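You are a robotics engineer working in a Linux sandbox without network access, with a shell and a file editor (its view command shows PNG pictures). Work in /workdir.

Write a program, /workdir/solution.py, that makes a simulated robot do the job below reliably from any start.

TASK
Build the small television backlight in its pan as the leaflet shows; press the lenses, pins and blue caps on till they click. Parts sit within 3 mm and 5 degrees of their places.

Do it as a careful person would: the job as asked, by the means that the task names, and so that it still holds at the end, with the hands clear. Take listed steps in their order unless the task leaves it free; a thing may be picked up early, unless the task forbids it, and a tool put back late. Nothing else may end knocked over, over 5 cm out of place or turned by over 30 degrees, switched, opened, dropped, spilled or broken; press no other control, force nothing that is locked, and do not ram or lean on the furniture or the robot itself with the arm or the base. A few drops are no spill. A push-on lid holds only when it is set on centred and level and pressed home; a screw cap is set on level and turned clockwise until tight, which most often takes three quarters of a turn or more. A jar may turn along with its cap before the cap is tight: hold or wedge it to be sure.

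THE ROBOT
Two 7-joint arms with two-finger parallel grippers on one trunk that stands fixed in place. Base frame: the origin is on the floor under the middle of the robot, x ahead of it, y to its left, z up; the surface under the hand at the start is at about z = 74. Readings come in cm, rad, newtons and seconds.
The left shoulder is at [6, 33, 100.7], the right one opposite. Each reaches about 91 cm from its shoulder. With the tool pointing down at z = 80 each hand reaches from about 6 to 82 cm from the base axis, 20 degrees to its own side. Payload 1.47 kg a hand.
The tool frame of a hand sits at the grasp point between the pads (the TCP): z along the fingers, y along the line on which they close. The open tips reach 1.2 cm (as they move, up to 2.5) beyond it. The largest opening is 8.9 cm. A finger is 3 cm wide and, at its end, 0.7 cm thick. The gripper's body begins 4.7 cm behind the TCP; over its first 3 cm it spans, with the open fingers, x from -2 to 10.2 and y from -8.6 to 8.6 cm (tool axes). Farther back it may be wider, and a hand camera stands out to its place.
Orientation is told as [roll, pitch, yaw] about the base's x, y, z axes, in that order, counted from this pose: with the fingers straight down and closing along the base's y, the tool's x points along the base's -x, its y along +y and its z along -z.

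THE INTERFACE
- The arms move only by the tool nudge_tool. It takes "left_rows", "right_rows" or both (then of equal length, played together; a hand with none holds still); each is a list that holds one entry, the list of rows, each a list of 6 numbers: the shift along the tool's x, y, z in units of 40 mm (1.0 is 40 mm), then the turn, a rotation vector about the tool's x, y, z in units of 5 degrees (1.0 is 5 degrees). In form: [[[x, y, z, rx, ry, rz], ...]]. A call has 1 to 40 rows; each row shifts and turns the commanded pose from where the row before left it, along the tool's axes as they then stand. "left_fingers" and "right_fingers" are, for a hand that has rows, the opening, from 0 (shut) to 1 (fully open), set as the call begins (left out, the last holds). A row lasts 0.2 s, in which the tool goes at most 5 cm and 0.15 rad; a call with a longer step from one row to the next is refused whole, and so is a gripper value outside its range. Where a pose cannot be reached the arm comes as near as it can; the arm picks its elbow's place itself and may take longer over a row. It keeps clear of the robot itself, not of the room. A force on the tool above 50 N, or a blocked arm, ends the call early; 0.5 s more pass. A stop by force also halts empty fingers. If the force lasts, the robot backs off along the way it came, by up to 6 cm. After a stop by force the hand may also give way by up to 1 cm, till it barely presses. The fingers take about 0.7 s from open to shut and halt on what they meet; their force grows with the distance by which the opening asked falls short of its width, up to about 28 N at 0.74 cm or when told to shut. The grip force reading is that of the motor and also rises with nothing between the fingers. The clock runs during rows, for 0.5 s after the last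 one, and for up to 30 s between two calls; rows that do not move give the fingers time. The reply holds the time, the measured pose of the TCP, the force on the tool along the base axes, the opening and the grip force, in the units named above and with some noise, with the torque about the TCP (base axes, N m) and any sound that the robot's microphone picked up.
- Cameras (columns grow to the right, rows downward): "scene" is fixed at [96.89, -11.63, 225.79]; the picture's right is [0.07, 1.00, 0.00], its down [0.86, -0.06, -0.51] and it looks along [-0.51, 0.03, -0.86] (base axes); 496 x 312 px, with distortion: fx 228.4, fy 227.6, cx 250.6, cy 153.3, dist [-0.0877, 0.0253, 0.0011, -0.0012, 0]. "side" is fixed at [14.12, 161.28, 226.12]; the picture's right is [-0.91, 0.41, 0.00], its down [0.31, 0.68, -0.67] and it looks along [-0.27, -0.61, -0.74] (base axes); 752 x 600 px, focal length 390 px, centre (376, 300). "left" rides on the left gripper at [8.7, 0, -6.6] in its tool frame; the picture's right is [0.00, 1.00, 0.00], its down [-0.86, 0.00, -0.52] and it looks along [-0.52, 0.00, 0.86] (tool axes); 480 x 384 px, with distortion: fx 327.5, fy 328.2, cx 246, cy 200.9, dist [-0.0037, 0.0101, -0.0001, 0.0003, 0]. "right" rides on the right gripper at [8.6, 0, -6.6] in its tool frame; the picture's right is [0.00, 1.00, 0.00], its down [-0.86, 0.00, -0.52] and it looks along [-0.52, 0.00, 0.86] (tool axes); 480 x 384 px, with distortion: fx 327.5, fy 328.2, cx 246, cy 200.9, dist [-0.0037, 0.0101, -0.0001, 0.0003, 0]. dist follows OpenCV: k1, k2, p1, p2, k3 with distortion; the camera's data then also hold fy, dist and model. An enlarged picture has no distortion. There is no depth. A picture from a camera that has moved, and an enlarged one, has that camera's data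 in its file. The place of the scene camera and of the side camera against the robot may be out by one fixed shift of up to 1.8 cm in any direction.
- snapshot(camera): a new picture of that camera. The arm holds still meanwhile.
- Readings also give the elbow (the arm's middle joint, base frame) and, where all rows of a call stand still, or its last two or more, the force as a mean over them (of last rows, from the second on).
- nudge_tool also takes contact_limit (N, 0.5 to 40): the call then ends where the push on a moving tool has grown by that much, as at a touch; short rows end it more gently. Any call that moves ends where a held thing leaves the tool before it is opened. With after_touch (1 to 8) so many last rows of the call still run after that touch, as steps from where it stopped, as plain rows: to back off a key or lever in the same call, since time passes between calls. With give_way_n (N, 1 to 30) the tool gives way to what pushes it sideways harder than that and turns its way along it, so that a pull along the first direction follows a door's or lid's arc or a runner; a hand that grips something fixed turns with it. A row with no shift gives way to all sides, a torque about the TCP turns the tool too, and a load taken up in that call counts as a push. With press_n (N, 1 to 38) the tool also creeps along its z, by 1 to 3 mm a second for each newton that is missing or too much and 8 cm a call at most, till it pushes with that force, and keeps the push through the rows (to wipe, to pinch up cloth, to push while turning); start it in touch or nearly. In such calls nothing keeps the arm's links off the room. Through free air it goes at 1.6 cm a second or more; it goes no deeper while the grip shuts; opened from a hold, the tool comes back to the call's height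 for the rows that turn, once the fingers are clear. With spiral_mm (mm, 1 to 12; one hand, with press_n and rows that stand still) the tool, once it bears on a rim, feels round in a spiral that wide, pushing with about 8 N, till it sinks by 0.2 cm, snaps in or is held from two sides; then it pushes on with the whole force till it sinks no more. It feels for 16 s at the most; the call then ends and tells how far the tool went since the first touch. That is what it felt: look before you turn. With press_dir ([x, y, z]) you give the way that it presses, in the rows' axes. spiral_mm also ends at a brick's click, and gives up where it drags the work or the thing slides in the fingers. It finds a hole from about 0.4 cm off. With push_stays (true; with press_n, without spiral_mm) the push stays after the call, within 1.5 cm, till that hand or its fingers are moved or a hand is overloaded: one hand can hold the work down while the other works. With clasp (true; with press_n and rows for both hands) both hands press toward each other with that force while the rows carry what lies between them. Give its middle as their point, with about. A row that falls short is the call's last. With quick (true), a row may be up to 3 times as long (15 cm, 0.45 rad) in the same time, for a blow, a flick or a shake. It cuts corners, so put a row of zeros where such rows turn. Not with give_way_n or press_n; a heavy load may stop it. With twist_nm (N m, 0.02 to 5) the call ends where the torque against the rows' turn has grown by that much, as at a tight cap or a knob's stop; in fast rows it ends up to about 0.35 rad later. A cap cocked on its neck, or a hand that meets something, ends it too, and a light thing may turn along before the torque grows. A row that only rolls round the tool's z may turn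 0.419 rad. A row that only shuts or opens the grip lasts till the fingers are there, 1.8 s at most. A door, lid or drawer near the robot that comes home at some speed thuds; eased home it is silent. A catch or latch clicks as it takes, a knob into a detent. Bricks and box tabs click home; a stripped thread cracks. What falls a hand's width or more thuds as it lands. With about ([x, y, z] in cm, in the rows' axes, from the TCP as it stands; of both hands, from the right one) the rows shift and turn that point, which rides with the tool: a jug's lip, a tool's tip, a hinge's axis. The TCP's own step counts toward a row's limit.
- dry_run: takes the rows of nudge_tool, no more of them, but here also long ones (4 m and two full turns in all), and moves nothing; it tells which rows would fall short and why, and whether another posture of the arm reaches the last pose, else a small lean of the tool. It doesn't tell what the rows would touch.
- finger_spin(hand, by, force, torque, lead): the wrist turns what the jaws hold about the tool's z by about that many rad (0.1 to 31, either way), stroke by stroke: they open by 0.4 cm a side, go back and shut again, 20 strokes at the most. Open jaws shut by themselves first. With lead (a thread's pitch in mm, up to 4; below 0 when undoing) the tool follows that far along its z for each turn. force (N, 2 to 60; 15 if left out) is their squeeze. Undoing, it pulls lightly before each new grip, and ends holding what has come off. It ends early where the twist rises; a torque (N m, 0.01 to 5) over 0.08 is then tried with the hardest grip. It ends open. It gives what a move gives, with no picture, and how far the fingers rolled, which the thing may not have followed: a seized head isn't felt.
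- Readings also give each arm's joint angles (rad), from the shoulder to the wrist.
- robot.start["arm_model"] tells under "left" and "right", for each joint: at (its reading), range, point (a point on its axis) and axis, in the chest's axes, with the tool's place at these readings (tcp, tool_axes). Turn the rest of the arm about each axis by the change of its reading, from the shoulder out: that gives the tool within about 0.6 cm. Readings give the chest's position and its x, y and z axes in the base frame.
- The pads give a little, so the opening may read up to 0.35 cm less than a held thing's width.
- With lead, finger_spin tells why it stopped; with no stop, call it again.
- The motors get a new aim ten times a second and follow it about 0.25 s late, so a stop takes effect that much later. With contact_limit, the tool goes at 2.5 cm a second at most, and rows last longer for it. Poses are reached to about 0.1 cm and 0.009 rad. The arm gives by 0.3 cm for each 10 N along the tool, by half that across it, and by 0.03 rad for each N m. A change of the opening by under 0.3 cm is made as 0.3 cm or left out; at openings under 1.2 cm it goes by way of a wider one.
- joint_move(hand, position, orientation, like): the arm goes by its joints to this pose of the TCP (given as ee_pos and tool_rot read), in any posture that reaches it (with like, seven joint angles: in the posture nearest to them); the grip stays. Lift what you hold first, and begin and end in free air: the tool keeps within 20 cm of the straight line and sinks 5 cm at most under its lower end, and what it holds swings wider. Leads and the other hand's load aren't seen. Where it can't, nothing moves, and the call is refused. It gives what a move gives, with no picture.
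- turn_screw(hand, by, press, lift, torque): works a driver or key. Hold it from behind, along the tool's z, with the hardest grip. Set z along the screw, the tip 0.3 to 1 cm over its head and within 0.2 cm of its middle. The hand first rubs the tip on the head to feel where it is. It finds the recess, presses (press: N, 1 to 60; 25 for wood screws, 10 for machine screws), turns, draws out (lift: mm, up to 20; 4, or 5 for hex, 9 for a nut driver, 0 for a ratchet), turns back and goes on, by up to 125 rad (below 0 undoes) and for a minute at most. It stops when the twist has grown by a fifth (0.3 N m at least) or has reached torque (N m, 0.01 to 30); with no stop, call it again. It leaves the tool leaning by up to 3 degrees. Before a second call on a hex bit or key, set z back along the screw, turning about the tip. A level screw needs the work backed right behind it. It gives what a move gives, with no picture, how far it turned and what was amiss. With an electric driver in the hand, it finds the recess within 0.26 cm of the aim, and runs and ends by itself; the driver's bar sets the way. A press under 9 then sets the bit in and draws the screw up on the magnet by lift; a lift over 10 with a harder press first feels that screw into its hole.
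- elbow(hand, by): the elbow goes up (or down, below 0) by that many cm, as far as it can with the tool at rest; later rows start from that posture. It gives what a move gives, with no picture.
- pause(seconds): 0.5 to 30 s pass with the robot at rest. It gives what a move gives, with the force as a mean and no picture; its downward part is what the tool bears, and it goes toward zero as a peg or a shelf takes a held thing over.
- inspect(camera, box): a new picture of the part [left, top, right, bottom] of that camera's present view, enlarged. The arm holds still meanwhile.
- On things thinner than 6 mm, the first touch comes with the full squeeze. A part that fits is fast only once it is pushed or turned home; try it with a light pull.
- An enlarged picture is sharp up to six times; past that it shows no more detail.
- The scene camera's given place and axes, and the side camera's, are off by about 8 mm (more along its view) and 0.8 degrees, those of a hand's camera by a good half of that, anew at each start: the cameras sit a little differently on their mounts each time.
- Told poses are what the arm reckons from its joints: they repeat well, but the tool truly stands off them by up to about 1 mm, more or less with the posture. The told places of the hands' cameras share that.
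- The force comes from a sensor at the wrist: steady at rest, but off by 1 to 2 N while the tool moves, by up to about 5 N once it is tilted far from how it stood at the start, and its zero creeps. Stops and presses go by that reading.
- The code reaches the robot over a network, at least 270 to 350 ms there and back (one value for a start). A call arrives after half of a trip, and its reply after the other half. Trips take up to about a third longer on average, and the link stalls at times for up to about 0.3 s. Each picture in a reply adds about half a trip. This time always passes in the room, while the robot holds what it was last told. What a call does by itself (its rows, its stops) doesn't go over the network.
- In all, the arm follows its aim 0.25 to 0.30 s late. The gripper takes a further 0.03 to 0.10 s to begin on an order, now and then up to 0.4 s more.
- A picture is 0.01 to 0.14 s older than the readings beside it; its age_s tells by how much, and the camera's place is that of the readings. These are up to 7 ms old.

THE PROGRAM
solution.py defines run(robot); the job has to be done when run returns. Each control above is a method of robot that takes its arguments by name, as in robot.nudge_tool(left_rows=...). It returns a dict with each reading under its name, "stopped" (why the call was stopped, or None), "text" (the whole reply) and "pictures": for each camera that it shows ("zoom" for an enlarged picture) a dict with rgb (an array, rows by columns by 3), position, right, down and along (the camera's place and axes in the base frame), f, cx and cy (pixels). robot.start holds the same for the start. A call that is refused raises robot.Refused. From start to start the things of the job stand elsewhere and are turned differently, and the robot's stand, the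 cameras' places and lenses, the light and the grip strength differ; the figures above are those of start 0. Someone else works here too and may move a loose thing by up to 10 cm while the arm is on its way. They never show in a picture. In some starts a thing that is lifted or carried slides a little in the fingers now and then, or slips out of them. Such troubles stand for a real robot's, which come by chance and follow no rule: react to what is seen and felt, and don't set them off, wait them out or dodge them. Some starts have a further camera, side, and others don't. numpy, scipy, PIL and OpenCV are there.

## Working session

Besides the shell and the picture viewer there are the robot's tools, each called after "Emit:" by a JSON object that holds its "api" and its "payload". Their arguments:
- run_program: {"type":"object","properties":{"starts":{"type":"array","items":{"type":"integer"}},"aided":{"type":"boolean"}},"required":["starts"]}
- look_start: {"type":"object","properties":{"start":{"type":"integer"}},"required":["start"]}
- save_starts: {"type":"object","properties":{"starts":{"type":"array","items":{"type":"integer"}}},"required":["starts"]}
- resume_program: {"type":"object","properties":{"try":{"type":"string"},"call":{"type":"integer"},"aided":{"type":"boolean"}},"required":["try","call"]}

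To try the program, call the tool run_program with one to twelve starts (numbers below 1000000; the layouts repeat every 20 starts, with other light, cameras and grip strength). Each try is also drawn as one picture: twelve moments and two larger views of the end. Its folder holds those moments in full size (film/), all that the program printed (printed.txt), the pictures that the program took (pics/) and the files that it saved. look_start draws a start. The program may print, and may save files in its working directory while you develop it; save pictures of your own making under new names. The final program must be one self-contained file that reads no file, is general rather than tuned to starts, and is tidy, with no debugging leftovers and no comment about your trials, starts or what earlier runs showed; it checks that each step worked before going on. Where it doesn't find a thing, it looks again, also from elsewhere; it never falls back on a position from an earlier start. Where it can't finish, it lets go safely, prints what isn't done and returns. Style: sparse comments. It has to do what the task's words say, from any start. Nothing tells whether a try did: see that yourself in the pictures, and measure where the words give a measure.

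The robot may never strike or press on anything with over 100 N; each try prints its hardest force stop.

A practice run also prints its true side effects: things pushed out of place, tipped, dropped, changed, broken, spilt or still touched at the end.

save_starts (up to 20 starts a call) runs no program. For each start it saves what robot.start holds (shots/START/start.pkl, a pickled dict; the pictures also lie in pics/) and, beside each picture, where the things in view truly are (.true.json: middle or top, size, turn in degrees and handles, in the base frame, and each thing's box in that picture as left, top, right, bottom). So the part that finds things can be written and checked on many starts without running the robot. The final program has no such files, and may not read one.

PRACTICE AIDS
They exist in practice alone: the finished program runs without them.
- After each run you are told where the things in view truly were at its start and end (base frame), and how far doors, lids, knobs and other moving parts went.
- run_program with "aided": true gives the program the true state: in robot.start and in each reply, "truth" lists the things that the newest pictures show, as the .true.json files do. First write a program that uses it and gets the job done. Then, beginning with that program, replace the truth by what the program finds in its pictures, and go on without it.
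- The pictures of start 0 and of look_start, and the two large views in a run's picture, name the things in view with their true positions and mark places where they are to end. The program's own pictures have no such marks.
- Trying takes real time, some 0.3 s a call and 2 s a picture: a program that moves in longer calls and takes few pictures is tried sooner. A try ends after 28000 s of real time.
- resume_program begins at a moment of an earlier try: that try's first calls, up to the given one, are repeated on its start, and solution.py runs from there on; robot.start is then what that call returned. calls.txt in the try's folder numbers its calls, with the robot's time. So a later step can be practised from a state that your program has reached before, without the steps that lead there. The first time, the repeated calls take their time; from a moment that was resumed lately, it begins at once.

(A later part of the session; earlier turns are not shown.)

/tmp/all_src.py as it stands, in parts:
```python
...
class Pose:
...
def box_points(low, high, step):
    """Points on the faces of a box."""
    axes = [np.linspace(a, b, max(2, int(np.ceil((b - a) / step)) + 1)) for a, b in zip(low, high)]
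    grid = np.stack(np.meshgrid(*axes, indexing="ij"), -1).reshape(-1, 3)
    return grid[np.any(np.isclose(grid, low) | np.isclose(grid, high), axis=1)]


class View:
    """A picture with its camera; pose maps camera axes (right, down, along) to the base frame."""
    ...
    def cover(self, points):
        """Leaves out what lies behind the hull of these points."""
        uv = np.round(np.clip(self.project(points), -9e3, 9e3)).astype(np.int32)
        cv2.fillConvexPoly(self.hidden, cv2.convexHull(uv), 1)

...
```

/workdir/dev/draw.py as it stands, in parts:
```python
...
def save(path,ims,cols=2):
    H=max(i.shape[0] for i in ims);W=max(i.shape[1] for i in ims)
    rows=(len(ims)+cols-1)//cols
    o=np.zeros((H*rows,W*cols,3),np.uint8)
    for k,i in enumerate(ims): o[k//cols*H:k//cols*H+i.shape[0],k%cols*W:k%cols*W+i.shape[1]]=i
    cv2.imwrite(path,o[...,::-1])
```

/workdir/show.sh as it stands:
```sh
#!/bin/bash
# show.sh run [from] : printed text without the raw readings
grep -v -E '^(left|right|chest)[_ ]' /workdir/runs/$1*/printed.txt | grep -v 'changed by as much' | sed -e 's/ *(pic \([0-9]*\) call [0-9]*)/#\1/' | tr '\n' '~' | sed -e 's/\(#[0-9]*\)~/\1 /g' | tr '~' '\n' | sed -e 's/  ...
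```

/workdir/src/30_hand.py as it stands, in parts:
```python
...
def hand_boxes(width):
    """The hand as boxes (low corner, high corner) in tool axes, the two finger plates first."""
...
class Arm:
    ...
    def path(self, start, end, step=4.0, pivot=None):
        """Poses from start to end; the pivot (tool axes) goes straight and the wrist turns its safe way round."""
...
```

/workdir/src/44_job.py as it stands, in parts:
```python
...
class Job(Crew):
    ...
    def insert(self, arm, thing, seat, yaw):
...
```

```bash
cd /workdir && cat src/40_moves.py src/42_measure.py src/44_job.py dev/p_dev.py
```

```text
class Setback(Exception):
    """A step didn't work; the part is taken up afresh."""


SWEEPS = [[(76, 30), (50, 30), (50, 6), (76, 6), (76, -12), (50, -12), (50, -34), (76, -34), (76, -56), (50, -56)],
          [(82, 42), (62, 42), (44, 42), (44, 18), (63, 18), (84, 18), (83, -3), (63, -3), (44, -3), (44, -24),
           (63, -24), (84, -24), (84, -45), (63, -45), (44, -45), (55, -66), (76, -66)]]


class Crew:
    """The two arms over the bench: getting about and looking."""

    def __init__(self, robot):
        self.robot = robot
        self.arms = [Arm(robot, "left"), Arm(robot, "right")]
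        self.bench = Bench(74.0)
        self.busy = None

    def nearest(self, point):
        return min(self.arms, key=lambda arm: norm(flat(point - arm.shoulder)))

    def rest_pose(self, arm):
        return Pose((44, 47 * arm.sign, self.bench.table + 24), aim(0, 25))

    def park(self):
        arm, self.busy = self.busy, None
        if arm:
            self.travel(arm, self.rest_pose(arm))
            self.busy = None

    def travel(self, arm, goal, width=None):
        """Takes the hand and its load up, across and down, clear of everything."""
        if self.busy is not arm:
            self.park()
        self.busy = arm
        heights = self.bench.heights(arm.load)
        wide = max(arm.width, width or 0)
        gaps = []
        for pose in [arm.goal] + arm.path(arm.goal, goal, 2.0):
            near, far = hand_points(round(wide, 1), round(wide, 1))
            gaps += [heights.gap(pose(near[::3]), True), heights.gap(pose(far), True)]
            if arm.load:
                gaps.append(heights.gap((pose @ arm.hold)(arm.load.kind.underside), True))
        lift = max(0.0, 1.6 - min(gaps)) * UP
        if wide > arm.width + 3 and gaps[0] < 4:
            arm.move(arm.goal.shifted(lift + 2 * UP), step=2.0)
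        rise = arm.path(arm.goal, arm.goal.shifted(lift), 1.5) + [arm.goal.shifted(lift)] if lift[2] > 0.2 else []
        arm.play(rise + arm.path(arm.goal.shifted(lift), goal.shifted(lift), 3.0 if arm.load else 4.5), width=width)
        if not arm.is_at(goal.shifted(lift)):
            self.recover(arm, goal)
        if arm.goal.p[2] > goal.p[2] + 0.01:
            arm.move(goal, step=1.5)
        arm.check_load()

    def recover(self, arm, goal):
        arm.check_load()
        high = lambda pose: pose.shifted(max(0.0, self.bench.table + 19 - pose.p[2]) * UP)
        arm.move(high(arm.at), step=2.0)
        for target in (high(goal), self.rest_pose(arm)):
            try:
                arm.unwind(target)
                break
            except self.robot.Refused:
                continue
        arm.move(goal.shifted(max(0.0, self.bench.table + 12 - goal.p[2]) * UP), step=3.0)
        if not arm.is_at(arm.wanted):
            raise Setback("the arm can't get there")

    def overview(self, places):
        """A view from above of each place."""
        views = {arm: [] for arm in self.arms}
        for x, y in places:
            point = vec(x, y, self.bench.table)
            arm = self.nearest(point)
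            tries = [arm.facing(point, az, tilt, 32) for az, tilt in ((0, 31), (arm.bearing(point), 38), (arm.bearing(point), 50))]
            pose = next((p for p, cost in zip(tries, arm.strain(*stack(tries))) if cost < 1.5), tries[-1])
            try:
                self.travel(arm, pose, OPEN)
            except Setback:
                pass
            views[arm].append(arm.picture())
        for arm, own in views.items():
            if own and not arm.calibrated:
                arm.calibrate(own[:4])
        return [view for own in views.values() for view in own]

    def survey(self):
        for arm in self.arms:
            arm.unwind(self.rest_pose(arm))
        bench, views = self.bench, []
        for sweep in SWEEPS:
            views += self.overview(sweep)
            for kind in COUNTS:
                if kind is LENS:
                    bench.chart(views)
                bench.find(views, kind)
            if not any(bench.missing(kind) for kind in (PAN, STRIP, REFLECTOR, DIFFUSER, FRAME)):
                break
        bench.chart(views)

    def search(self, kind, about=None):
        """Looks for parts of this kind, first about a point and then all over the bench."""
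        bench, views, known = self.bench, [], len(self.bench.all(kind))
        nearby = [] if about is None else [[(np.clip(about[0] + dx, 44, 84), about[1] + dy) for dx, dy in ((-5, 6), (5, 0), (-5, -6))]]
        for sweep in nearby + SWEEPS:
            fresh = self.overview(sweep)
            views = fresh if len(views) < 5 else views + fresh
            bench.chart(fresh)
            bench.find(views, kind, True)
            if len(bench.all(kind)) > known:
                return
def has_hole(views, pose):
    """Whether the end of a cap that shows best is its open one, and which end that is (0 or 1)."""
    ends = [(view, end) for view in views for end in (0, 1)]
    view, end = max(ends, key=lambda e: (2 * e[1] - 1) * pose.axis @ unit(e[0].pose.p - pose.p))
    inner, outer = [tint([view], pose(ring(0, 0, 1.19 * end, r)[:, :3]), vec(0.2, 0.4, 0.4)) for r in (0.17, 0.52)]
    return np.nanmedian(outer) - np.nanmean(inner) > 0.15, end


def remeasure(thing, heights):
    """The thing's pose in its close views, or None if it isn't where it was."""
    kind, views, pose = thing.kind, thing.views, thing.pose
    if kind.round:
        base = float(np.median(heights.at(pose(kind.solid[::9]))))
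        if kind is LENS and angle(pose.axis, UP) < 10 and len(views) == 1:
            base = float(heights.at(pose.p))
            found = fit(views, kind.shape, Pose(flat(pose.p) + base * UP), (0.3, 0.3, 0.02, 0, 0, 0), (0.5, 0.2, 0.1))
            return found if found.score > 0.3 and overlap(views, kind, found) > 0.5 else None
        found = fit_round(views, kind, thing.middle, base, pose)
        lean = min(RESTS[kind], key=lambda rest: abs(rest[0] - angle(found.axis, UP)))[0]
        rested = resting(kind, rot_z(heading(found.axis)) @ rot_y(lean), found(kind.middle), base)
        rested = fit(views, kind.shape, rested, (0.1, 0.1, 0.04, 0, 0, 5), (0.2, 0.1), 120)
        rested.score = np.sqrt(rested.score * overlap(views, kind, rested))
        print("      round", round(found.score, 2), round(angle(found.axis, UP)), round(rested.score, 2), found(kind.middle), rested(kind.middle))  # DEV
        found = rested if rested.score > found.score - 0.04 else found
        if found.score < 0.5:
            return None
        if kind is CAP:
            hole, end = has_hole(views, found)
            if hole == bool(end):
                return found @ Pose(1.19 * UP, rot_x(180))
        return found
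    if kind is STRIP:
        starts = [pose] + [Pose(pose.p + dz * UP, aim_strip(pose) @ rot_x(roll)) for dz in (-0.6, 0, 0.6) for roll in (-25, 0, 25)]
        found = max((fit(views, kind.shape, start, (0.3, 0.3, 0.3, 7, 7, 2), (0.6, 0.3, 0.15, 0.08), 300) for start in starts),
                    key=lambda f: f.score)
        print("      strip", round(found.score, 2), lit(views, found), found.p, angle(found.axis, UP))  # DEV
        return found if found.score > 0.55 - 0.15 * lit(views, found) else None
    found = fit(views, kind.shape, pose, (0.5, 0.5, 0.1, 0.5, 0.5, 2), (1.0, 0.4, 0.15, 0.1))
    print("      large", round(found.score, 2), found.p, angle(found.axis, UP))  # DEV
    return found if found.score > 0.45 else None


def aim_strip(pose):
    """The strip's axes without its roll about its length."""
    along = pose.R[:, 0]
    return rot_z(heading(along)) @ rot_y(angle(along, UP) - 90)


def landmarks(bench):
    """The edges by which the pan is placed, as far as it is built."""
    fitted = lambda kind: [t for t in bench.all(kind) if t.seat is not None]
    if fitted(FRAME):
        return Shape(moved(FRAME.shape.rows, fitted(FRAME)[0].seat))
    if fitted(DIFFUSER):
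        return Shape(loop(oblong(11.27, 7.27), RIM), moved(DIFFUSER.shape.rows, fitted(DIFFUSER)[0].seat))
    if fitted(REFLECTOR):
        return Shape(loop(oblong(11.27, 7.27), RIM), *[ring(u, v, SOCKET, 0.21, -1, 16) for u, v in SOCKETS])
    covered = [t.seat.p[0] for t in fitted(STRIP)]
    return Shape(RIM_EDGES, BED_EDGES[[all(abs(u - c) > 1.2 for c in covered) for u in BED_EDGES[:, 0]]])


def moved(rows, pose):
    return np.c_[pose(rows[:, :3]), rows[:, 3:6] @ pose.R.T, rows[:, 6], rows[:, 7:] @ pose.R.T]


def measure_hold(view, kind, hold):
    """How the part sits in the hand."""
    spread = (0.2, 0.04, 0.2, 1, 5, 1) if kind.round else (0.3, 0.15, 0.3, 5, 5, 3) if kind is STRIP else (0.3, 0.3, 0.2, 2, 2, 1.5)
    return fit([view], kind.shape, hold, spread, (0.5, 0.25, 0.12, 0.07), axes=view.tool)
HOVER = 3.5
STEPS = (STRIP, LENS, REFLECTOR, PIN, DIFFUSER, FRAME, CAP)


class Job(Crew):
    def free_seats(self, kind):
        taken = [t.seat.p for t in self.bench.all(kind) if t.seat is not None]
        return [seat for seat in SEATS[kind][0] if all(norm(flat(seat.p - p)) > 1 for p in taken)]

    def install(self, kind):
        """Fits all the parts of a kind; returns whether they are in."""
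        bench, last = self.bench, None
        for _ in range(5 + 5 * COUNTS[kind]):
            if not self.free_seats(kind):
                break
            if not bench.loose(kind):
                self.search(kind, last)
                if not bench.loose(kind):
                    break
            thing = min(bench.loose(kind), key=lambda t: t.tries - 0.5 * t.pose.p[2] + 0.002 * norm(t.pose.p - bench.pan.pose.p))
            try:
                self.deliver(self.pick(thing), thing)
            except Setback as setback:
                print(f"{kind.name}: {setback}")
                thing.tries += 1
                last = thing.middle
            self.checkpoint()  # DEV
        return not self.free_seats(kind)

    def examine(self, arm, thing, hover, width):
        """Looks at the thing on the way to the hover pose and from it."""
        kind, poses = thing.kind, [hover]
        if not thing.views and kind in (STRIP, PIN, CAP) or kind is LENS and thing.tries:
            aside = unit(flat(hover.R[:, 1])) * np.sign(hover.R[:, 1] @ (arm.shoulder - hover.p))
            poses.insert(0, hover.shifted(5.5 * aside + 2 * UP))
        for pose in poses:
            self.travel(arm, pose, width)
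            thing.views = thing.views[-2:] + [arm.picture(thing.pose(kind.hull), 1.3)]
        found = remeasure(thing, self.bench.heights(thing))
        if found is None:
            self.bench.things.remove(thing)
            raise Setback("it isn't where it was seen")
        thing.pose = found

    def pick(self, thing):
        """Looks closely at the thing and takes it; returns the arm that has it."""
        seats = self.free_seats(thing.kind)
        plan, thing.views = plan_pick(self.arms, self.bench, thing, seats), []
        for _ in range(4):
            if plan:
                arm, tool, width = plan[1], thing.pose @ plan[2].pose, plan[2].wide
            else:
                arm, width = self.nearest(thing.middle), 4.0
                tool = by_corner(thing.middle + 2 * UP, aim(arm.bearing(thing.middle), 40), 40, width)
            self.examine(arm, thing, tool.shifted(HOVER * UP), width)
            plan = plan_pick(self.arms, self.bench, thing, seats, (arm, tool))
            if not plan:
                raise Setback("there is no room for the fingers")
            step = tool.inv() @ thing.pose @ plan[2].pose
            if plan[1] is arm and norm(step.p) < 3.2 and norm(rotvec_of(step.R)) < 0.45:
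                break
        _, arm, grasp = plan
        tool = thing.pose @ grasp.pose
        print("   pick", thing.kind.name, arm.side, grasp.use, round(plan[0], 1), tool.p, attitude(tool.R))  # DEV
        self.travel(arm, tool.shifted(HOVER * UP), grasp.wide)
        tips = vec(0, 0, 2.5)
        above = tool.shifted(0.7 * UP)
        if not arm.lower(HOVER - 0.7, 0.5, 4.0):
            arm.settle(above, tips)
            arm.lower(arm.at(tips)[2] - tool(tips)[2], 0.09, 2.0)
        short = arm.at(tips)[2] - tool(tips)[2]
        thing.missed.append(tool)
        if short < grasp.give + 0.25:
            arm.grip(0)
        print("      short %.2f width %.2f" % (short, arm.width), arm.force, arm.joints)  # DEV
        if abs(arm.width - grasp.width) > 0.45 + 0.5 * (grasp.use == "shift") * (arm.width > grasp.width) or arm.asked:
            arm.grip(grasp.wide)
            arm.move(arm.goal.shifted(HOVER * UP), step=1.0)
            raise Setback("the fingers didn't close on it")
        arm.take(thing, arm.at.inv() @ thing.pose, grasp)
        arm.move(arm.goal.shifted(2.0 * UP), step=0.5)
        return arm

    def deliver(self, arm, thing):
        """Fits what the arm holds, or sets it down where it can be taken better."""
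        kind, bench = thing.kind, self.bench
        seats = self.free_seats(kind)
        plan = lambda: plan_seat(arm, bench.heights(thing), bench.pan.pose, kind, arm.hold, arm.width, seats)
        if arm.grasp.use != "fit" or not plan():
            arm.hold = self.feel(arm, arm.picture((arm.at @ arm.hold)(kind.hull), 1.0))
        if arm.grasp.use != "turn" and (choice := plan()):
            self.insert(arm, thing, *choice[1:])
        else:
            self.set_down(arm, thing)

    def feel(self, arm, view):
        hold = measure_hold(view, arm.load.kind, arm.hold)
        print("      hold %.2f" % hold.score, hold(arm.load.kind.middle) - arm.hold(arm.load.kind.middle), np.degrees(rotvec_of(hold.R @ arm.hold.R.T)))  # DEV
        return hold

    def insert(self, arm, thing, seat, yaw):
        kind, bench = thing.kind, self.bench
        entry, drop, spare = SEATS[kind][1:]
        goal = lambda: bench.pan.pose @ seat @ lying(0, 0, 0, yaw)
        tool = goal() @ arm.hold.inv()
        back = unit(flat(tool.R[:, 1]) if kind in (STRIP, FRAME) else -flat(tool.R[:, 0]))
        back *= np.sign(back @ (arm.shoulder - tool.p)) if kind in (STRIP, FRAME) else 1
        self.travel(arm, tool.shifted((entry + 2.2) * UP + 2.0 * back))
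        held = (arm.at @ arm.hold)(kind.hull)
        view = arm.picture(np.vstack([held, goal()(kind.hull)]), 3.5)
        arm.hold = self.feel(arm, view)
        if kind is not FRAME:
            view.cover((arm.at @ arm.hold)(kind.hull))
        pan = fit([view], landmarks(bench), bench.pan.pose, (0.2, 0.2, 0.03, 0.05, 0.05, 0.5), (0.6, 0.25, 0.1))
        print("      pan %.2f" % pan.score, pan.p - bench.pan.pose.p, pan.yaw - bench.pan.pose.yaw)  # DEV
        bench.move_pan(pan)
        target = goal()
        if kind is LENS:
            strip = min(bench.all(STRIP), key=lambda t: norm(t.pose.p - target.p))
            seen = fit([view], STRIP.shape, strip.pose, (0.1, 0.1, 0.02, 0, 0, 0.7), (0.25, 0.1))
            print("      led %.2f" % seen.score, (seen @ strip.pose.inv() @ target).p - target.p)  # DEV
            target = seen @ strip.pose.inv() @ target
        if kind.round:
            now = arm.goal.R @ arm.hold.R
            target = Pose(target.p, upright(target.axis) @ upright(now[:, 2]).T @ now)
        tool = target @ arm.hold.inv()
        point = arm.hold.p
        above = tool.shifted((entry + 0.3) * UP)
        arm.move(above.shifted(1.0 * UP), above, step=1.0)
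        arm.settle(above, point)
        print("      aim", above(point) - arm.at(point), np.degrees(rotvec_of(above.R @ arm.at.R.T)), attitude(tool.R), arm.joints)  # DEV
        height = lambda: arm.at(point)[2] - target.p[2]
        touched = arm.lower(height() + 0.2, 0.1 if entry < 1 else 0.2, 3.0)
        print("      down", touched, round(height(), 2), arm.force, arm.reply["text"][:0])  # DEV
        if kind.round:
            arm.press(25, 8)
            print("      press", round(height(), 2), arm.force, arm.reply["text"])  # DEV
        arm.release(spare)
        arm.move(arm.goal.shifted(HOVER * UP), step=1.0)
        view = arm.picture(target(kind.hull), 1.5)
        found = fit([view], kind.shape, target, (0.2, 0.2, 0.15, 2, 2, 1), (0.4, 0.2, 0.1))
        print("      seated %.2f" % found.score, found.p - target.p, angle(found.axis, UP), found.yaw - target.yaw)  # DEV
        thing.seat = bench.pan.pose.inv() @ target
        thing.pose = target

    def set_down(self, arm, thing):
        kind, bench = thing.kind, self.bench
        tool = plan_rest(arm, self.nearest(bench.pan.pose.p), bench, thing)
        print("   set down", tool.p, attitude(tool.R), angle((tool @ arm.hold).axis, UP))  # DEV
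        self.travel(arm, tool.shifted(2.0 * UP))
        arm.lower(1.5, 0.4, 4.0) or arm.lower(1.0, 0.06, 1.5)
        print("      down", arm.at.p - tool.p, arm.force, arm.joints)  # DEV
        thing.pose, thing.missed = arm.at @ arm.hold, []
        arm.release(1.0)
        arm.move(arm.goal.shifted(HOVER * UP), step=0.7)


def run(robot):
    job = Job(robot)
    job.survey()
    for kind in STEPS:
        job.install(kind)
    job.park()
import pickle, os, time, traceback
np.set_printoptions(precision=2, suppress=True, linewidth=200)
KINDS = {k.name: k for k in list(COUNTS) + [BLOCK]}


class Proxy:
    def __init__(self, robot):
        self._r, self.n, self.start, self.Refused, self.k, self.cams = robot, 0, robot.start, robot.Refused, 0, []

    def __getattr__(self, name):
        def call(**kw):
            self.n += 1
            r = getattr(self._r, name)(**kw)
            if name in ("snapshot", "inspect"):
                self.k += 1
                print(f"         (pic {self.k} call {self.n})")
            elif r.get("stopped") or "click" in r["text"] or "thud" in r["text"] or "out of reach" in r["text"]:
                print(f"         ({name} {self.n}: {r.get('stopped')} | {[l for l in r['text'].splitlines() if 'click' in l or 'thud' in l or 'reach' in l]})"[:300])
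            return r
        return call


P2 = lambda p: None if p is None else (p.p, p.R)
Q2 = lambda t: None if t is None else Pose(*t)


def checkpoint(self):
    b = self.bench
    if any(a.load for a in self.arms):
        return
    state = dict(n=self.robot.n, things=[(t.kind.name, P2(t.pose), P2(t.seat), t.tries, [P2(m) for m in t.missed]) for t in b.things],
                 maps=(b.table, b.bare, b.trodden, b.ground.astype(np.float16)), busy=self.busy and self.busy.side, start=self.start0,
                 arms=[(P2(a.fix), P2(a.goal), P2(a.at), a.width, a.asked, a.joints) for a in self.arms])
    import gzip
    pickle.dump(state, gzip.open(f"state_{self.robot.n}.pkl", "wb", 1))
    print(f"## checkpoint {self.robot.n} cpu {time.process_time():.0f}", {k.name: len(self.free_seats(k)) for k in STEPS if self.free_seats(k)})


Job.checkpoint = checkpoint
_picture = Arm.picture


def picture(self, *a, **k):
    v = _picture(self, *a, **k)
    self.robot.cams.append((self.robot.k, self.side, P2(v.pose), P2(v.tool), v.f, v.c, v.dist, self.width))
    pickle.dump(self.robot.cams, open("cams.pkl", "wb"))
    return v


Arm.picture = picture


def restore(robot, path):
    import gzip
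    s = pickle.load(gzip.open(path, "rb"))
    robot.start, robot.n = s["start"], s["n"]
    job = Job(robot)
    b = job.bench
    b.table, b.bare, b.trodden, ground = s["maps"]
    b.level[:] = b.table
    b.ground = np.where(ground > b.table + 0.2, ground, b.table).astype(np.float32)
    for name, pose, seat, tries, missed in s["things"]:
        t = Thing(KINDS[name], Q2(pose))
        t.seat, t.tries, t.missed = Q2(seat), tries, [Q2(m) for m in missed]
        b.things.append(t)
    for a, (fix, goal, at, a.width, a.asked, a.joints) in zip(job.arms, s["arms"]):
        a.fix, a.goal, a.at, a.calibrated = Q2(fix), Q2(goal), Q2(at), True
        if a.side == s["busy"]:
            job.busy = a
    job.start0 = s["start"]
    return job


def run(robot):
    robot = Proxy(robot)
    if RESUME:
        job = restore(robot, RESUME)
    else:
        job = Job(robot)
        job.start0 = {k: v for k, v in robot.start.items() if k != "truth"}
        job.start0["pictures"] = {k: robot.start["pictures"][k] for k in ("left", "right")}
        job.survey()
        print([(t.kind.name, t.pose.p.round(1).tolist()) for t in job.bench.things if t.kind in (STRIP, PIN, CAP)], {k.name: job.bench.missing(k) for k in COUNTS if job.bench.missing(k)})
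        job.checkpoint()
    for kind in STEPS:
        if kind.name in ONLY or not ONLY:
            job.install(kind)
    job.park()
```

```bash
cd /workdir && ./show.sh 015 | head -150; ls runs/015_start41 runs/015_start41/film
```

```text
#1 #2 #3 #4 #5 #6 #7 #8 #9 #10 #11 #12 #13 #14 #15 #16 #17 #18 #19 #20 #21 #22 #23 #24 #25 #26 #27 [('strip', [49.6, -19.4, 75.6]), ('strip', [61.2, 8.9, 75.3]), ('strip', [72.4, 14.8, 75.0]), ('pin', [59.7, 21.9, 74.8])
## checkpoint 59 cpu 19 {'strip': 3, 'lens': 6, 'reflector': 1, 'pin': 2, 'diffuser': 1, 'frame': 1, 'cap': 4}
#28 #29 strip 0.92 2 [ 49.52 -19.38 75.55] 0.89
 pick strip right fit 1.0 [ 49.43 -19.6 78.3 ] [56.54 25.22 0.96]
 short -0.00 width 1.80 [0.4 0.3 0.6] [-0.03 0.22 0.32 2.47 1.04 0.27 -1.71]
#30 hold 0.71 [-0.21 -0.07 0.19] [-0.26 -4.38 -0.01]
 pan 0.88 [-0.11 -0. -0.03] 0.08
 aim [-0.01 -0.04 -0.08] [ 0.05 0.17 -0.17] [-0.52 30.14 0.58] [ 0.71 0.7 -0.41 1.91 0.48 0.09 -0.01]
 down True 0.17 [ 0.1 -0.2 0.9] 
#31 seated 0.71 [-0.03 -0.01 -0.15] 1.76 -0.21
## checkpoint 82 cpu 20 {'strip': 2, 'lens': 6, 'reflector': 1, 'pin': 2, 'diffuser': 1, 'frame': 1, 'cap': 4}
#32 #33 strip 0.83 2 [61.03 9.06 75.25] 13.60
 pick strip right fit 2.2 [61.99 11.21 77.53] [62.37 12.19 -4.83]
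 short -0.10 width 1.80 [ 0.3 0.2 -0.2] [ 0.76 0.92 -0.14 1.31 0.17 0.69 -0.5 ]
#34 hold 0.74 [-0.06 -0.04 -0.11] [-0.03 -3.1 -0.18]
 pan 0.82 [ 0.05 -0.02 -0.02] -0.09
 aim [-0.11 0.07 -0.07] [-0.02 0.16 -0.16] [-1.04 28.83 0.38] [ 0.52 0.71 -0.33 1.87 0.52 0.12 -0.16]
 down True 0.51 [ 0.2 -0.1 0.9] 
#35 seated 0.80 [0.13 0.05 0.23] 4.18 0.37
## checkpoint 105 cpu 20 {'strip': 1, 'lens': 6, 'reflector': 1, 'pin': 2, 'diffuser': 1, 'frame': 1, 'cap': 4}
#36 #37 strip 0.81 2 [72.47 14.86 75.02] 11.65
 pick strip left fit 1.3 [72.36 14.13 77.68] [50.48 34.1 8.39]
 short -0.01 width 1.80 [ 0.6 -0.2 -0.4] [-2.41 -1.1 2.65 1.12 -0.2 1.03 1.52]
#38 hold 0.73 [-0.2 -0.05 0.11] [-3.47 -2.83 -2. ]
 pan 0.90 [ 0.04 -0.12 0.07] 0.13
 aim [ 0.05 -0.02 0.01] [-0.23 0.21 0.04] [-2.84 28.33 4.94] [-2.17 -1.12 2.62 1.11 0.1 0.65 0.7 ]
 down True 0.38 [-0.2 -0.3 -0.3] 
#39 seated 0.78 [-0.04 0.03 -0.19] 4.11 -0.11
## checkpoint 129 cpu 21 {'lens': 6, 'reflector': 1, 'pin': 2, 'diffuser': 1, 'frame': 1, 'cap': 4}
#40 pick lens right fit 2.5 [48.84 11.58 78.52] [24. 25. 0.]
 short 0.04 width 1.75 [0.1 0.1 0.5] [ 0.83 0.56 -0.04 1.97 -0.61 0.24 0.95]
#41 hold 0.48 [-0.13 0.01 0.02] [0.19 0.86 0.09]
 pan 0.79 [-0.07 0.14 -0.08] -0.06
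 led 0.55 [-0.07 -0.03 -0.01]
 aim [-0.04 0.06 -0. ] [ 0.13 0.2 -0.11] [17.89 24.83 -0.37] [ 0.21 0.79 0.14 1.62 -0.33 0.32 0.26]
 down True 0.21 [-0.3 0.1 1.1] 
 press -0.28 [-6.2 -2.7 20.7] time: 269.8
heard: snap
#42 seated 0.58 [0.14 0.04 0.07] 0.69 8.94e-05
## checkpoint 152 cpu 22 {'lens': 5, 'reflector': 1, 'pin': 2, 'diffuser': 1, 'frame': 1, 'cap': 4}
#43 pick lens right fit 2.4 [53.78 11.64 78.51] [48. 25. 0.]
 short -0.11 width 1.75 [0.5 0.3 0.5] [ 0.83 0.65 -0.07 1.86 0.32 0.2 -0.35]
#44 hold 0.49 [-0.09 -0.08 0.01] [0.75 0.63 0.34]
 pan 0.77 [-0.08 0.33 -0.08] 0.51
 led 0.60 [-0.08 -0.03 -0.01]
 aim [0.02 0.04 0.01] [0.4 0.02 0.03] [17.64 24.91 -0.6 ] [ 0.48 0.75 -0.23 1.71 0.46 0.29 -0.38]
 down True 0.33 [0. 0.2 1. ] 
 press -0.06 [-13.6 -3.1 25.2] time: 314.3
heard: snap
#45 seated 0.56 [0.03 0.03 0.14] 0.39 0.00
## checkpoint 178 cpu 22 {'lens': 4, 'reflector': 1, 'pin': 2, 'diffuser': 1, 'frame': 1, 'cap': 4}
#46 pick lens right fit 2.5 [48.75 15.64 78.47] [48. 25. 0.]
 short 0.02 width 1.75 [0.8 0.3 0.3] [ 0.69 0.64 0.15 1.9 -0.34 0.18 0.27]
#47 hold 0.52 [-0.06 -0.03 -0.02] [-0.08 0.92 -0.04]
 pan 0.85 [-0.04 -0.06 -0.07] -0.01
 led 0.52 [ 0.16 0.12 -0. ]
 aim [-0.15 -0.03 -0.21] [-0.21 0.28 0.11] [ 5.79 24.68 0.49] [ 0.13 0.7 0.03 1.78 -0.12 0.23 0.17]
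 down True 0.74 [-0.1 -0.1 1.3] 
 press 0.67 [-12. -2. 24.8] time: 358.1
#48 seated 0.32 [0.32 0.41 0.12] 1.28 0.00
## checkpoint 204 cpu 23 {'lens': 3, 'reflector': 1, 'pin': 2, 'diffuser': 1, 'frame': 1, 'cap': 4}
#49 pick lens right fit 2.5 [53.75 15.64 78.47] [48. 25. 0.]
 short 0.01 width 1.75 [0.7 0.4 0.2] [ 0.76 0.72 0.04 1.74 -0.01 0.25 -0.04]
#50 hold 0.71 [ 0.38 0.02 -0.37] [ 0.16 -17.21 0.11]
 pan 0.84 [-0.11 0.07 0.02] 0.12
 led 0.48 [ 0.1 -0.06 0. ]
 aim [-0.03 -0.08 -0.36] [-0.08 0.39 -0.22] [29.95 42.53 -0.34] [ 0.04 0.72 0.36 2.09 0.1 -0.36 -0.41]
 down True 0.78 [1. 0.8 1.5] 
 press 0.68 [-8.1 -1.3 25.6] time: 402.8
#51 seated 0.49 [-0.12 -0.11 0.35] 1.79 0.01
## checkpoint 230 cpu 23 {'lens': 2, 'reflector': 1, 'pin': 2, 'diffuser': 1, 'frame': 1, 'cap': 4}
#52 pick lens right fit 2.4 [53.74 19.63 78.43] [48. 25. 0.]
 short 0.04 width 1.75 [0.9 0.3 0.3] [ 0.82 0.8 0.02 1.59 -0.02 0.31 0.01]
#53 hold 0.71 [ 0.41 -0.01 -0.4 ] [ 0.01 -16.74 0.01]
 pan 0.83 [-0.02 -0.08 0.05] 0.27
 led 0.05 [ 0.01 -0.17 0. ]
 aim [-0.15 0.06 -0.28] [-0.26 0.41 0.15] [30.16 42.31 0.09] [-0.58 0.78 0.77 2.2 0.24 -0.32 -0.92]
 down True 0.74 [1.1 0.3 0.9] 
 press 0.57 [-5.9 -1.2 24.1] time: 445.5
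#54 seated 0.50 [ 0.11 0.17 -0.46] 1.12 0.00
## checkpoint 254 cpu 24 {'lens': 1, 'reflector': 1, 'pin': 2, 'diffuser': 1, 'frame': 1, 'cap': 4}
#55 pick lens right fit 2.5 [48.76 19.63 78.43] [48. 25. 0.]
 short -0.13 width 1.75 [0.7 0.3 0.2] [ 0.92 0.71 -0.03 1.76 -0.02 0.24 0.08]
#56 hold 0.57 [ 0.01 -0.05 -0.1 ] [0.26 1.21 0.12]
 pan 0.85 [0.11 0.04 0.11] -0.11
 led 0.42 [ 0. -0.02 -0. ]
 aim [ 0.03 0.02 -0.05] [ 0.2 0.1 -0.01] [-5.69 24.18 0.09] [ 0.68 0.65 -0.39 1.93 0.13 0.22 0.38]
 down True 0.36 [ 0.5 -0.3 0.6] 
 press 0.01 [-9.7 -3.6 23.5] time: 489.9
heard: snap
#57 seated 0.59 [0.06 0.03 0.12] 0.64 0.00
## checkpoint 279 cpu 24 {'reflector': 1, 'pin': 2, 'diffuser': 1, 'frame': 1, 'cap': 4}
runs/015_start41:
calls.txt
cams.pkl
film
film.png
pics
printed.txt
solution.py
state_105.pkl
state_129.pkl
state_152.pkl
state_178.pkl
state_204.pkl
state_230.pkl
state_254.pkl
state_279.pkl
state_59.pkl
state_82.pkl

runs/015_start41/film:
00_0s.png
01_24s.png
02_60s.png
03_86s.png
04_110s.png
05_141s.png
06_169s.png
07_216s.png
08_272s.png
09_341s.png
10_426s.png
11_504s.png
```

View /workdir/start0/pics/000_scene.png

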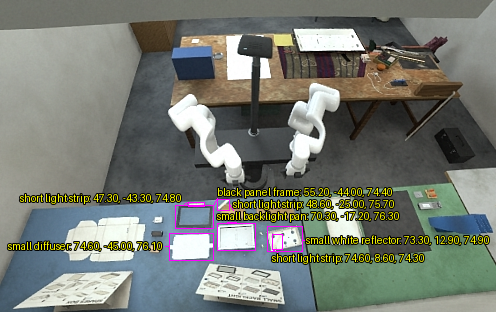

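```bash
cd /workdir && cat mont.py dev/draw.py dev/shapefit.py | head -90; ls runs/015_start41/pics | grep png | sed -n '28,64p' | tr '\n' ' '; python3 - <<'E'
import glob,cv2,numpy as np
fs=[f for f in sorted(glob.glob('runs/015_start41/pics/*.png')) if '/000' not in f]
ims=[cv2.imread(fs[k-1]) for k in (30,31,34,35,38,39)]
print([i.shape for i in ims])
ims=[cv2.resize(i,(640,512)) for i in ims]
cv2.imwrite('out/m.png',np.vstack([np.hstack(ims[0:2]),np.hstack(ims[2:4]),np.hstack(ims[4:6])]))
E
```

```text
import sys
from PIL import Image, ImageDraw
def mont(files,out,cols=3,scale=1,rot=False,label=True):
    ims=[Image.open(f).convert('RGB') for f in files]
    if rot: ims=[i.rotate(180) for i in ims]
    W=int(max(i.width for i in ims)*scale);H=int(max(i.height for i in ims)*scale)
    rows=(len(ims)+cols-1)//cols
    o=Image.new('RGB',(W*cols,H*rows))
    for k,(i,f) in enumerate(zip(ims,files)):
        i=i.resize((int(i.width*scale),int(i.height*scale)),Image.LANCZOS)
        if label: ImageDraw.Draw(i).text((3,3),'/'.join(f.split('/')[-3::2]),fill=(255,255,0))
        o.paste(i,((k%cols)*W,(k//cols)*H))
    o.save(out)
if __name__=='__main__':
    a=sys.argv
    mont(a[5:],a[1],int(a[2]),float(a[3]),a[4]=='r')
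import numpy as np, cv2
def overlay(view, items, scale=2, crop=None):
    im=cv2.resize(view.rgb,None,fx=scale,fy=scale,interpolation=cv2.INTER_CUBIC)
    for shape,pose in items:
        rows=shape.edges(pose.inv()(view.pose.p))
        uv=view.project(pose(rows[:,:3]))
        for u,v in uv:
            if abs(u)<3000 and abs(v)<3000: cv2.circle(im,(int(((u+.5)*scale-.5)*16),int(((v+.5)*scale-.5)*16)),14,(255,0,0),-1,cv2.LINE_AA,4)
    return im
def save(path,ims,cols=2):
    H=max(i.shape[0] for i in ims);W=max(i.shape[1] for i in ims)
    rows=(len(ims)+cols-1)//cols
    o=np.zeros((H*rows,W*cols,3),np.uint8)
    for k,i in enumerate(ims): o[k//cols*H:k//cols*H+i.shape[0],k%cols*W:k%cols*W+i.shape[1]]=i
    cv2.imwrite(path,o[...,::-1])
import sys; sys.path.insert(0,'/workdir/dev')
from data import *; from draw import *
globals().update(src())
np.set_printoptions(precision=3,suppress=True,linewidth=190)
def shapefit(groups, make, p0, sp, reaches=(0.3,0.15,0.08,0.08), verbose=True):
    """groups: list of dict(views, pose, pspread, fspread); make(p)->rows (same count for all p). Joint Gauss-Newton."""
    p=np.array(p0,float); sp=np.array(sp,float); n=len(p)
    for g in groups: g.setdefault('x',np.zeros(12))
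    for reach in reaches:
        H=np.diag(1/np.maximum(sp,1e-6)**2); b=-H@(p-p0); back=[]
        rows=make(p); dP=[(make(p+1e-4*np.eye(n)[j])[:,:3]-rows[:,:3])/1e-4 for j in range(n)]
        for g in groups:
            sg=np.maximum(np.r_[g['ps'],g['fs']],1e-6)
            rel=lambda v,x:(v.told@g.get('fix',Pose()).stepped(x[6:])).inv()@g['pose'].stepped(x[:6])
            Js=[];rs=[];ws=[]
            for v in g['views']:
                sh=Shape(np.c_[rows]); R=rel(v,g['x'])
                idx=np.flatnonzero(np.sum((R.inv().p-rows[:,:3])*rows[:,7:],1)>=0)
                q=R(rows[idx,:3]); idx=idx[v.holds(v.pixels(q),2)&(q[:,2]>2)]
                t=Trace(v,R,sh,reach)
                if not t.count: continue
                J=[t.shift(rel(v,g['x']+1e-5*np.eye(12)[j]))/1e-5 for j in range(12)]
                J+=[np.sum((v.pixels(R(rows[idx,:3]+1e-4*d[idx]))-t.uv)*t.normal,1)/1e-4 for d in dP]
                m,w=t.nearest(np.zeros(t.count),max(0.8,0.5*reach*t.scale))
                Js.append(np.array(J).T); rs.append(m); ws.append(w/max(.7,.02*t.scale)**2)
            J=np.vstack(Js); r=np.concatenate(rs); w=np.concatenate(ws)
            A=J.T@(J*w[:,None]); c=J.T@(w*r)
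            A[:12,:12]+=np.diag(1/sg**2); c[:12]-=g['x']/sg**2
            Ai=np.linalg.inv(A[:12,:12])
            H+=A[12:,12:]-A[12:,:12]@Ai@A[:12,12:]; b+=c[12:]-A[12:,:12]@Ai@c[:12]
            back.append((Ai,c[:12],A[:12,12:])); g['rms']=np.sqrt(np.sum(w*r*r)/w.sum())
        d=np.linalg.solve(H,b); p+=d
        for g,(Ai,c,B) in zip(groups,back): g['x']=g['x']+Ai@(c-B@d)
        if verbose: print(reach,p,np.mean([g['rms'] for g in groups]).round(3))
    return p,np.sqrt(np.diag(np.linalg.inv(H)))
def nloop(c,z,side=1,n=(30,18)):
    return np.vstack([line((*c[k],z),(*c[(k+1)%4],z),side,step=norm(np.subtract(c[k],c[(k+1)%4]))/n[k%2]) for k in range(4)])
067_right.png 070_right.png 072_right.png 075_right.png 078_zoom.png 080_zoom.png 093_zoom.png 103_zoom.png 105_zoom.png 107_zoom.png 120_zoom.png 129_zoom.png 133_zoom.png 135_zoom.png 148_zoom.png 157_zoom.png 160_zoom.png 173_zoom.png 183_zoom.png 189_zoom.png 202_zoom.png 211_zoom.png 218_zoom.png 230_zoom.png 240_zoom.png 246_zoom.png 258_zoom.png 268_zoom.png 274_zoom.png 284_zoom.png 294_zoom.png 300_zoom.png 311_zoom.png 320_zoom.png [(384, 480, 3), (384, 480, 3), (384, 480, 3), (384, 480, 3), (384, 480, 3), (384, 480, 3)]
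```

View /workdir/out/m.png

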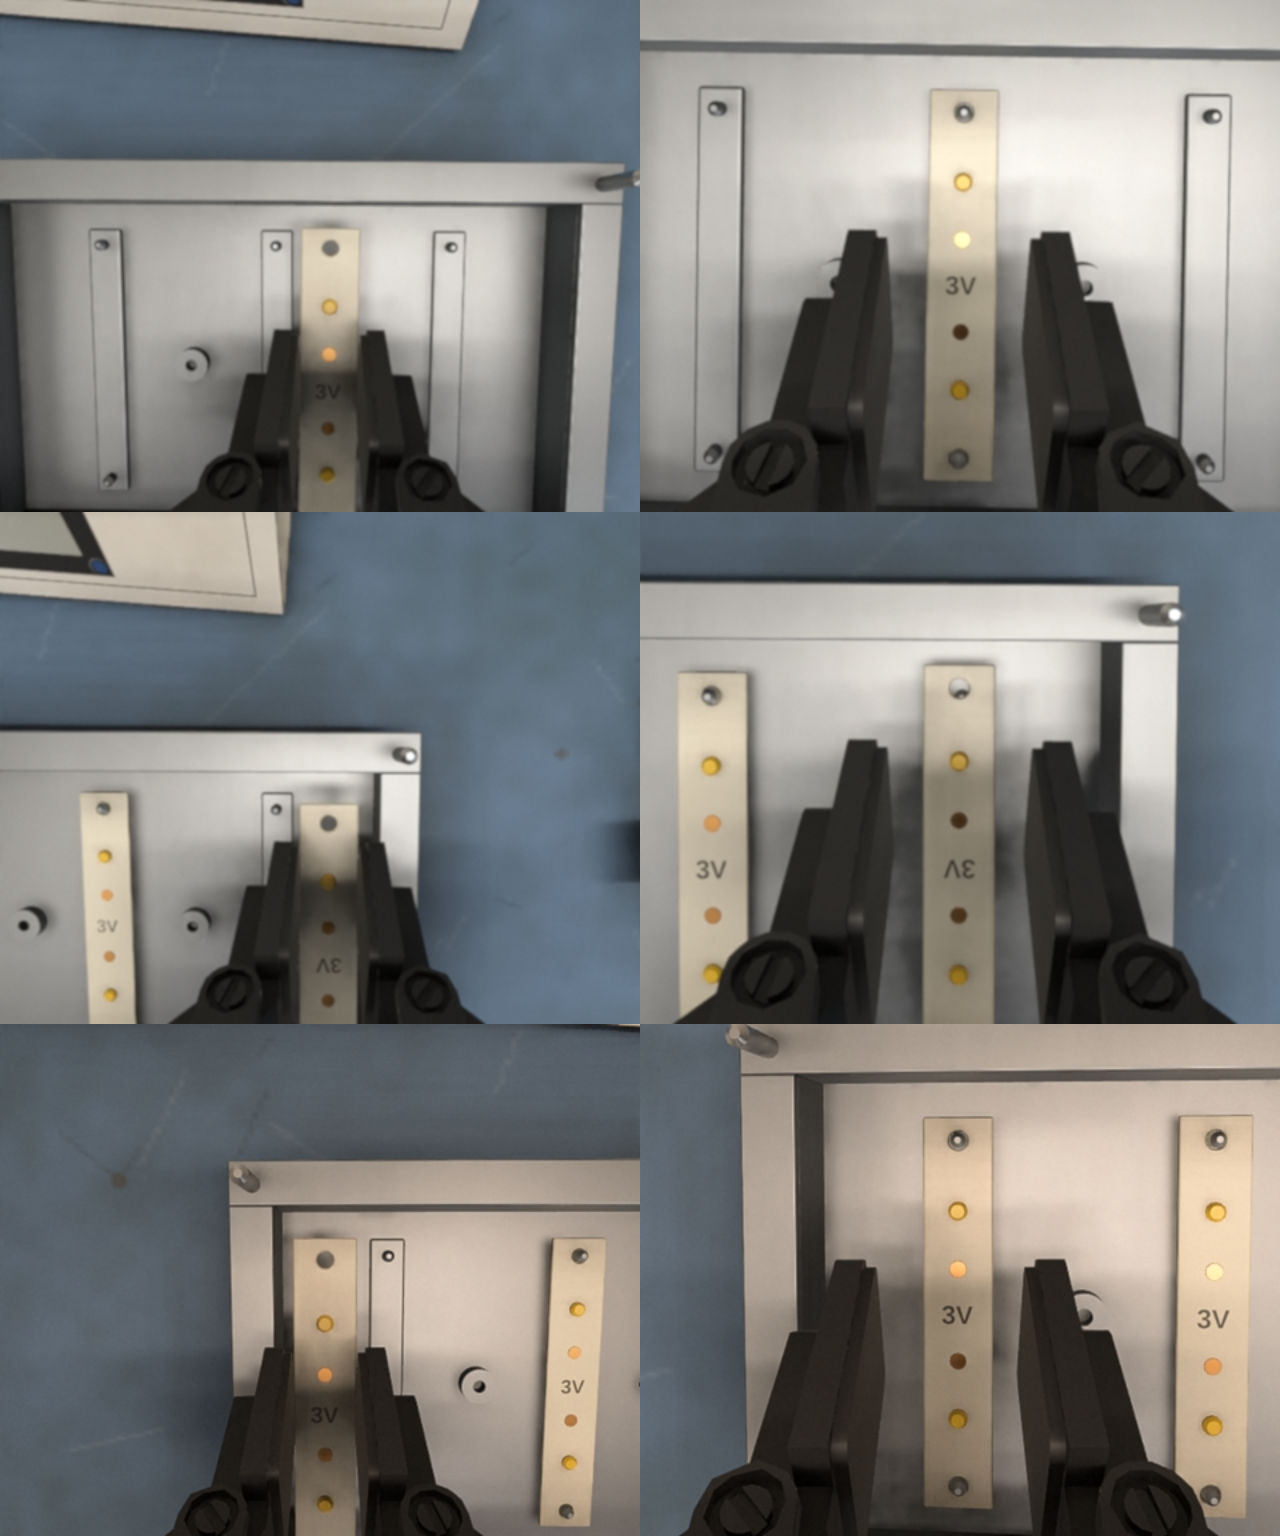

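```bash
cd /workdir && cat dev/data.py; cat > dev/rv.py <<'E'
# helpers to replay a run's pictures: V=load('015'); V[k] is the View of picture k
import sys,glob,pickle,json,gzip; sys.path.insert(0,'/workdir/dev')
from shapefit import *
def load(run):
    d=glob.glob(f'/workdir/runs/{run}*')[0]
    fs=[f for f in sorted(glob.glob(d+'/pics/*.png'),key=lambda f:int(f.split('/')[-1].split('_')[0])) if '/000_' not in f]
    class L(dict):
        def __missing__(s,k):
            _,side,pose,tool,f,c,dist,width=[c for c in cams if c[0]==k][0][:8]
            R=pose[1]
            v=View(dict(rgb=cv2.imread(fs[k-1-skip])[...,::-1],f=f[0],fy=f[1],cx=c[0]+.5,cy=c[1]+.5,dist=dist,position=pose[0],right=R[:,0],down=R[:,1],along=R[:,2]))
            v.tool=Pose(*tool); v.width=width; v.side=side
            for low,high in hand_boxes(width)[:8]: v.cover(v.tool(box_points(low-.02,high+.02,9.0)))
            s[k]=v; return v
    cams=pickle.load(open(d+'/cams.pkl','rb')); skip=cams[-1][0]-len(fs)
    o=L(); o.dir=d; o.n=cams[-1][0]; return o
def sheet(run,ks,cols=3,scale=1.0,out='/workdir/out/m.png'):
    V=load(run); ims=[]
    for k in ks:
        im=cv2.resize(V[k].rgb,None,fx=scale,fy=scale,interpolation=cv2.INTER_AREA if scale<1 else cv2.INTER_CUBIC); cv2.putText(im,str(k),(4,16),0,.55,(255,0,0),2); ims.append(im)
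    save(out,ims,cols)
if __name__=='__main__':
    a=sys.argv; ks=[]
    for t in a[4:]: ks+=list(range(int(t.split('-')[0]),int(t.split('-')[-1])+1))
    sheet(a[1],ks,int(a[2]),float(a[3]))
E
python3 dev/rv.py 015 3 1.0 40-42 49-51
```

```text
import pickle, glob, numpy as np
from PIL import Image
def load(start):
    d=glob.glob(f'/workdir/runs/01[012]_start{start}')[0]
    L=pickle.load(open(d+'/log.pkl','rb'))
    fs=[f for f in sorted(glob.glob(d+'/pics/*.png')) if '/000_' not in f]
    assert len(fs)==len(L['log']),(len(fs),len(L['log']))
    for e,f in zip(L['log'],fs):
        e['pic']['rgb']=np.array(Image.open(f).convert('RGB')); e['file']=f
    return L
def src(*names):
    g={}
    code=''.join(open(f).read()+'\n\n' for f in sorted(glob.glob('/workdir/src/*.py')) if not names or any(n in f for n in names))
    open('/tmp/all_src.py','w').write(code)
    exec(compile(code,'/tmp/all_src.py','exec'),g)
    return g
def survey(start,g):
    """calibrated survey views of a dataset start"""
    import os
    L=load(start); out=[]
    Pose,View,Rotation=g['Pose'],g['View'],g['Rotation']
    for h in('left','right'):
        E=[e for e in L['log'] if e['h']==h and e['tag'] in('survey','pan')]
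        V=[View(e['pic']) for e in E]
        M=[Pose(e['pos'],Rotation.from_euler('xyz',e['rot']).as_matrix()@np.diag([-1.,1,-1])).inv()@v.told for e,v in zip(E,V)]
        a=g['Arm'].__new__(g['Arm']); a.mount=Pose(np.median([m.p for m in M],0),Rotation.from_matrix([m.R for m in M]).mean().as_matrix()); a.width=8.88; a.fix=Pose()
        c=f'/tmp/fix_{start}_{h}.pkl'
        if os.path.exists(c):
            a.fix=Pose(*pickle.load(open(c,'rb')))
            for v in V: v.pose=v.told@a.fix; a.mask(v)
        else:
            assert a.calibrate(V[:4]),(start,h)
            for v in V: v.pose=v.told@a.fix; a.mask(v)
            pickle.dump((a.fix.p,a.fix.R),open(c,'wb'))
        for e,v in zip(E,V): v.tag=e['tag']; v.h=h; v.fix=a.fix
        out+=V
    return out,L['truth']
```

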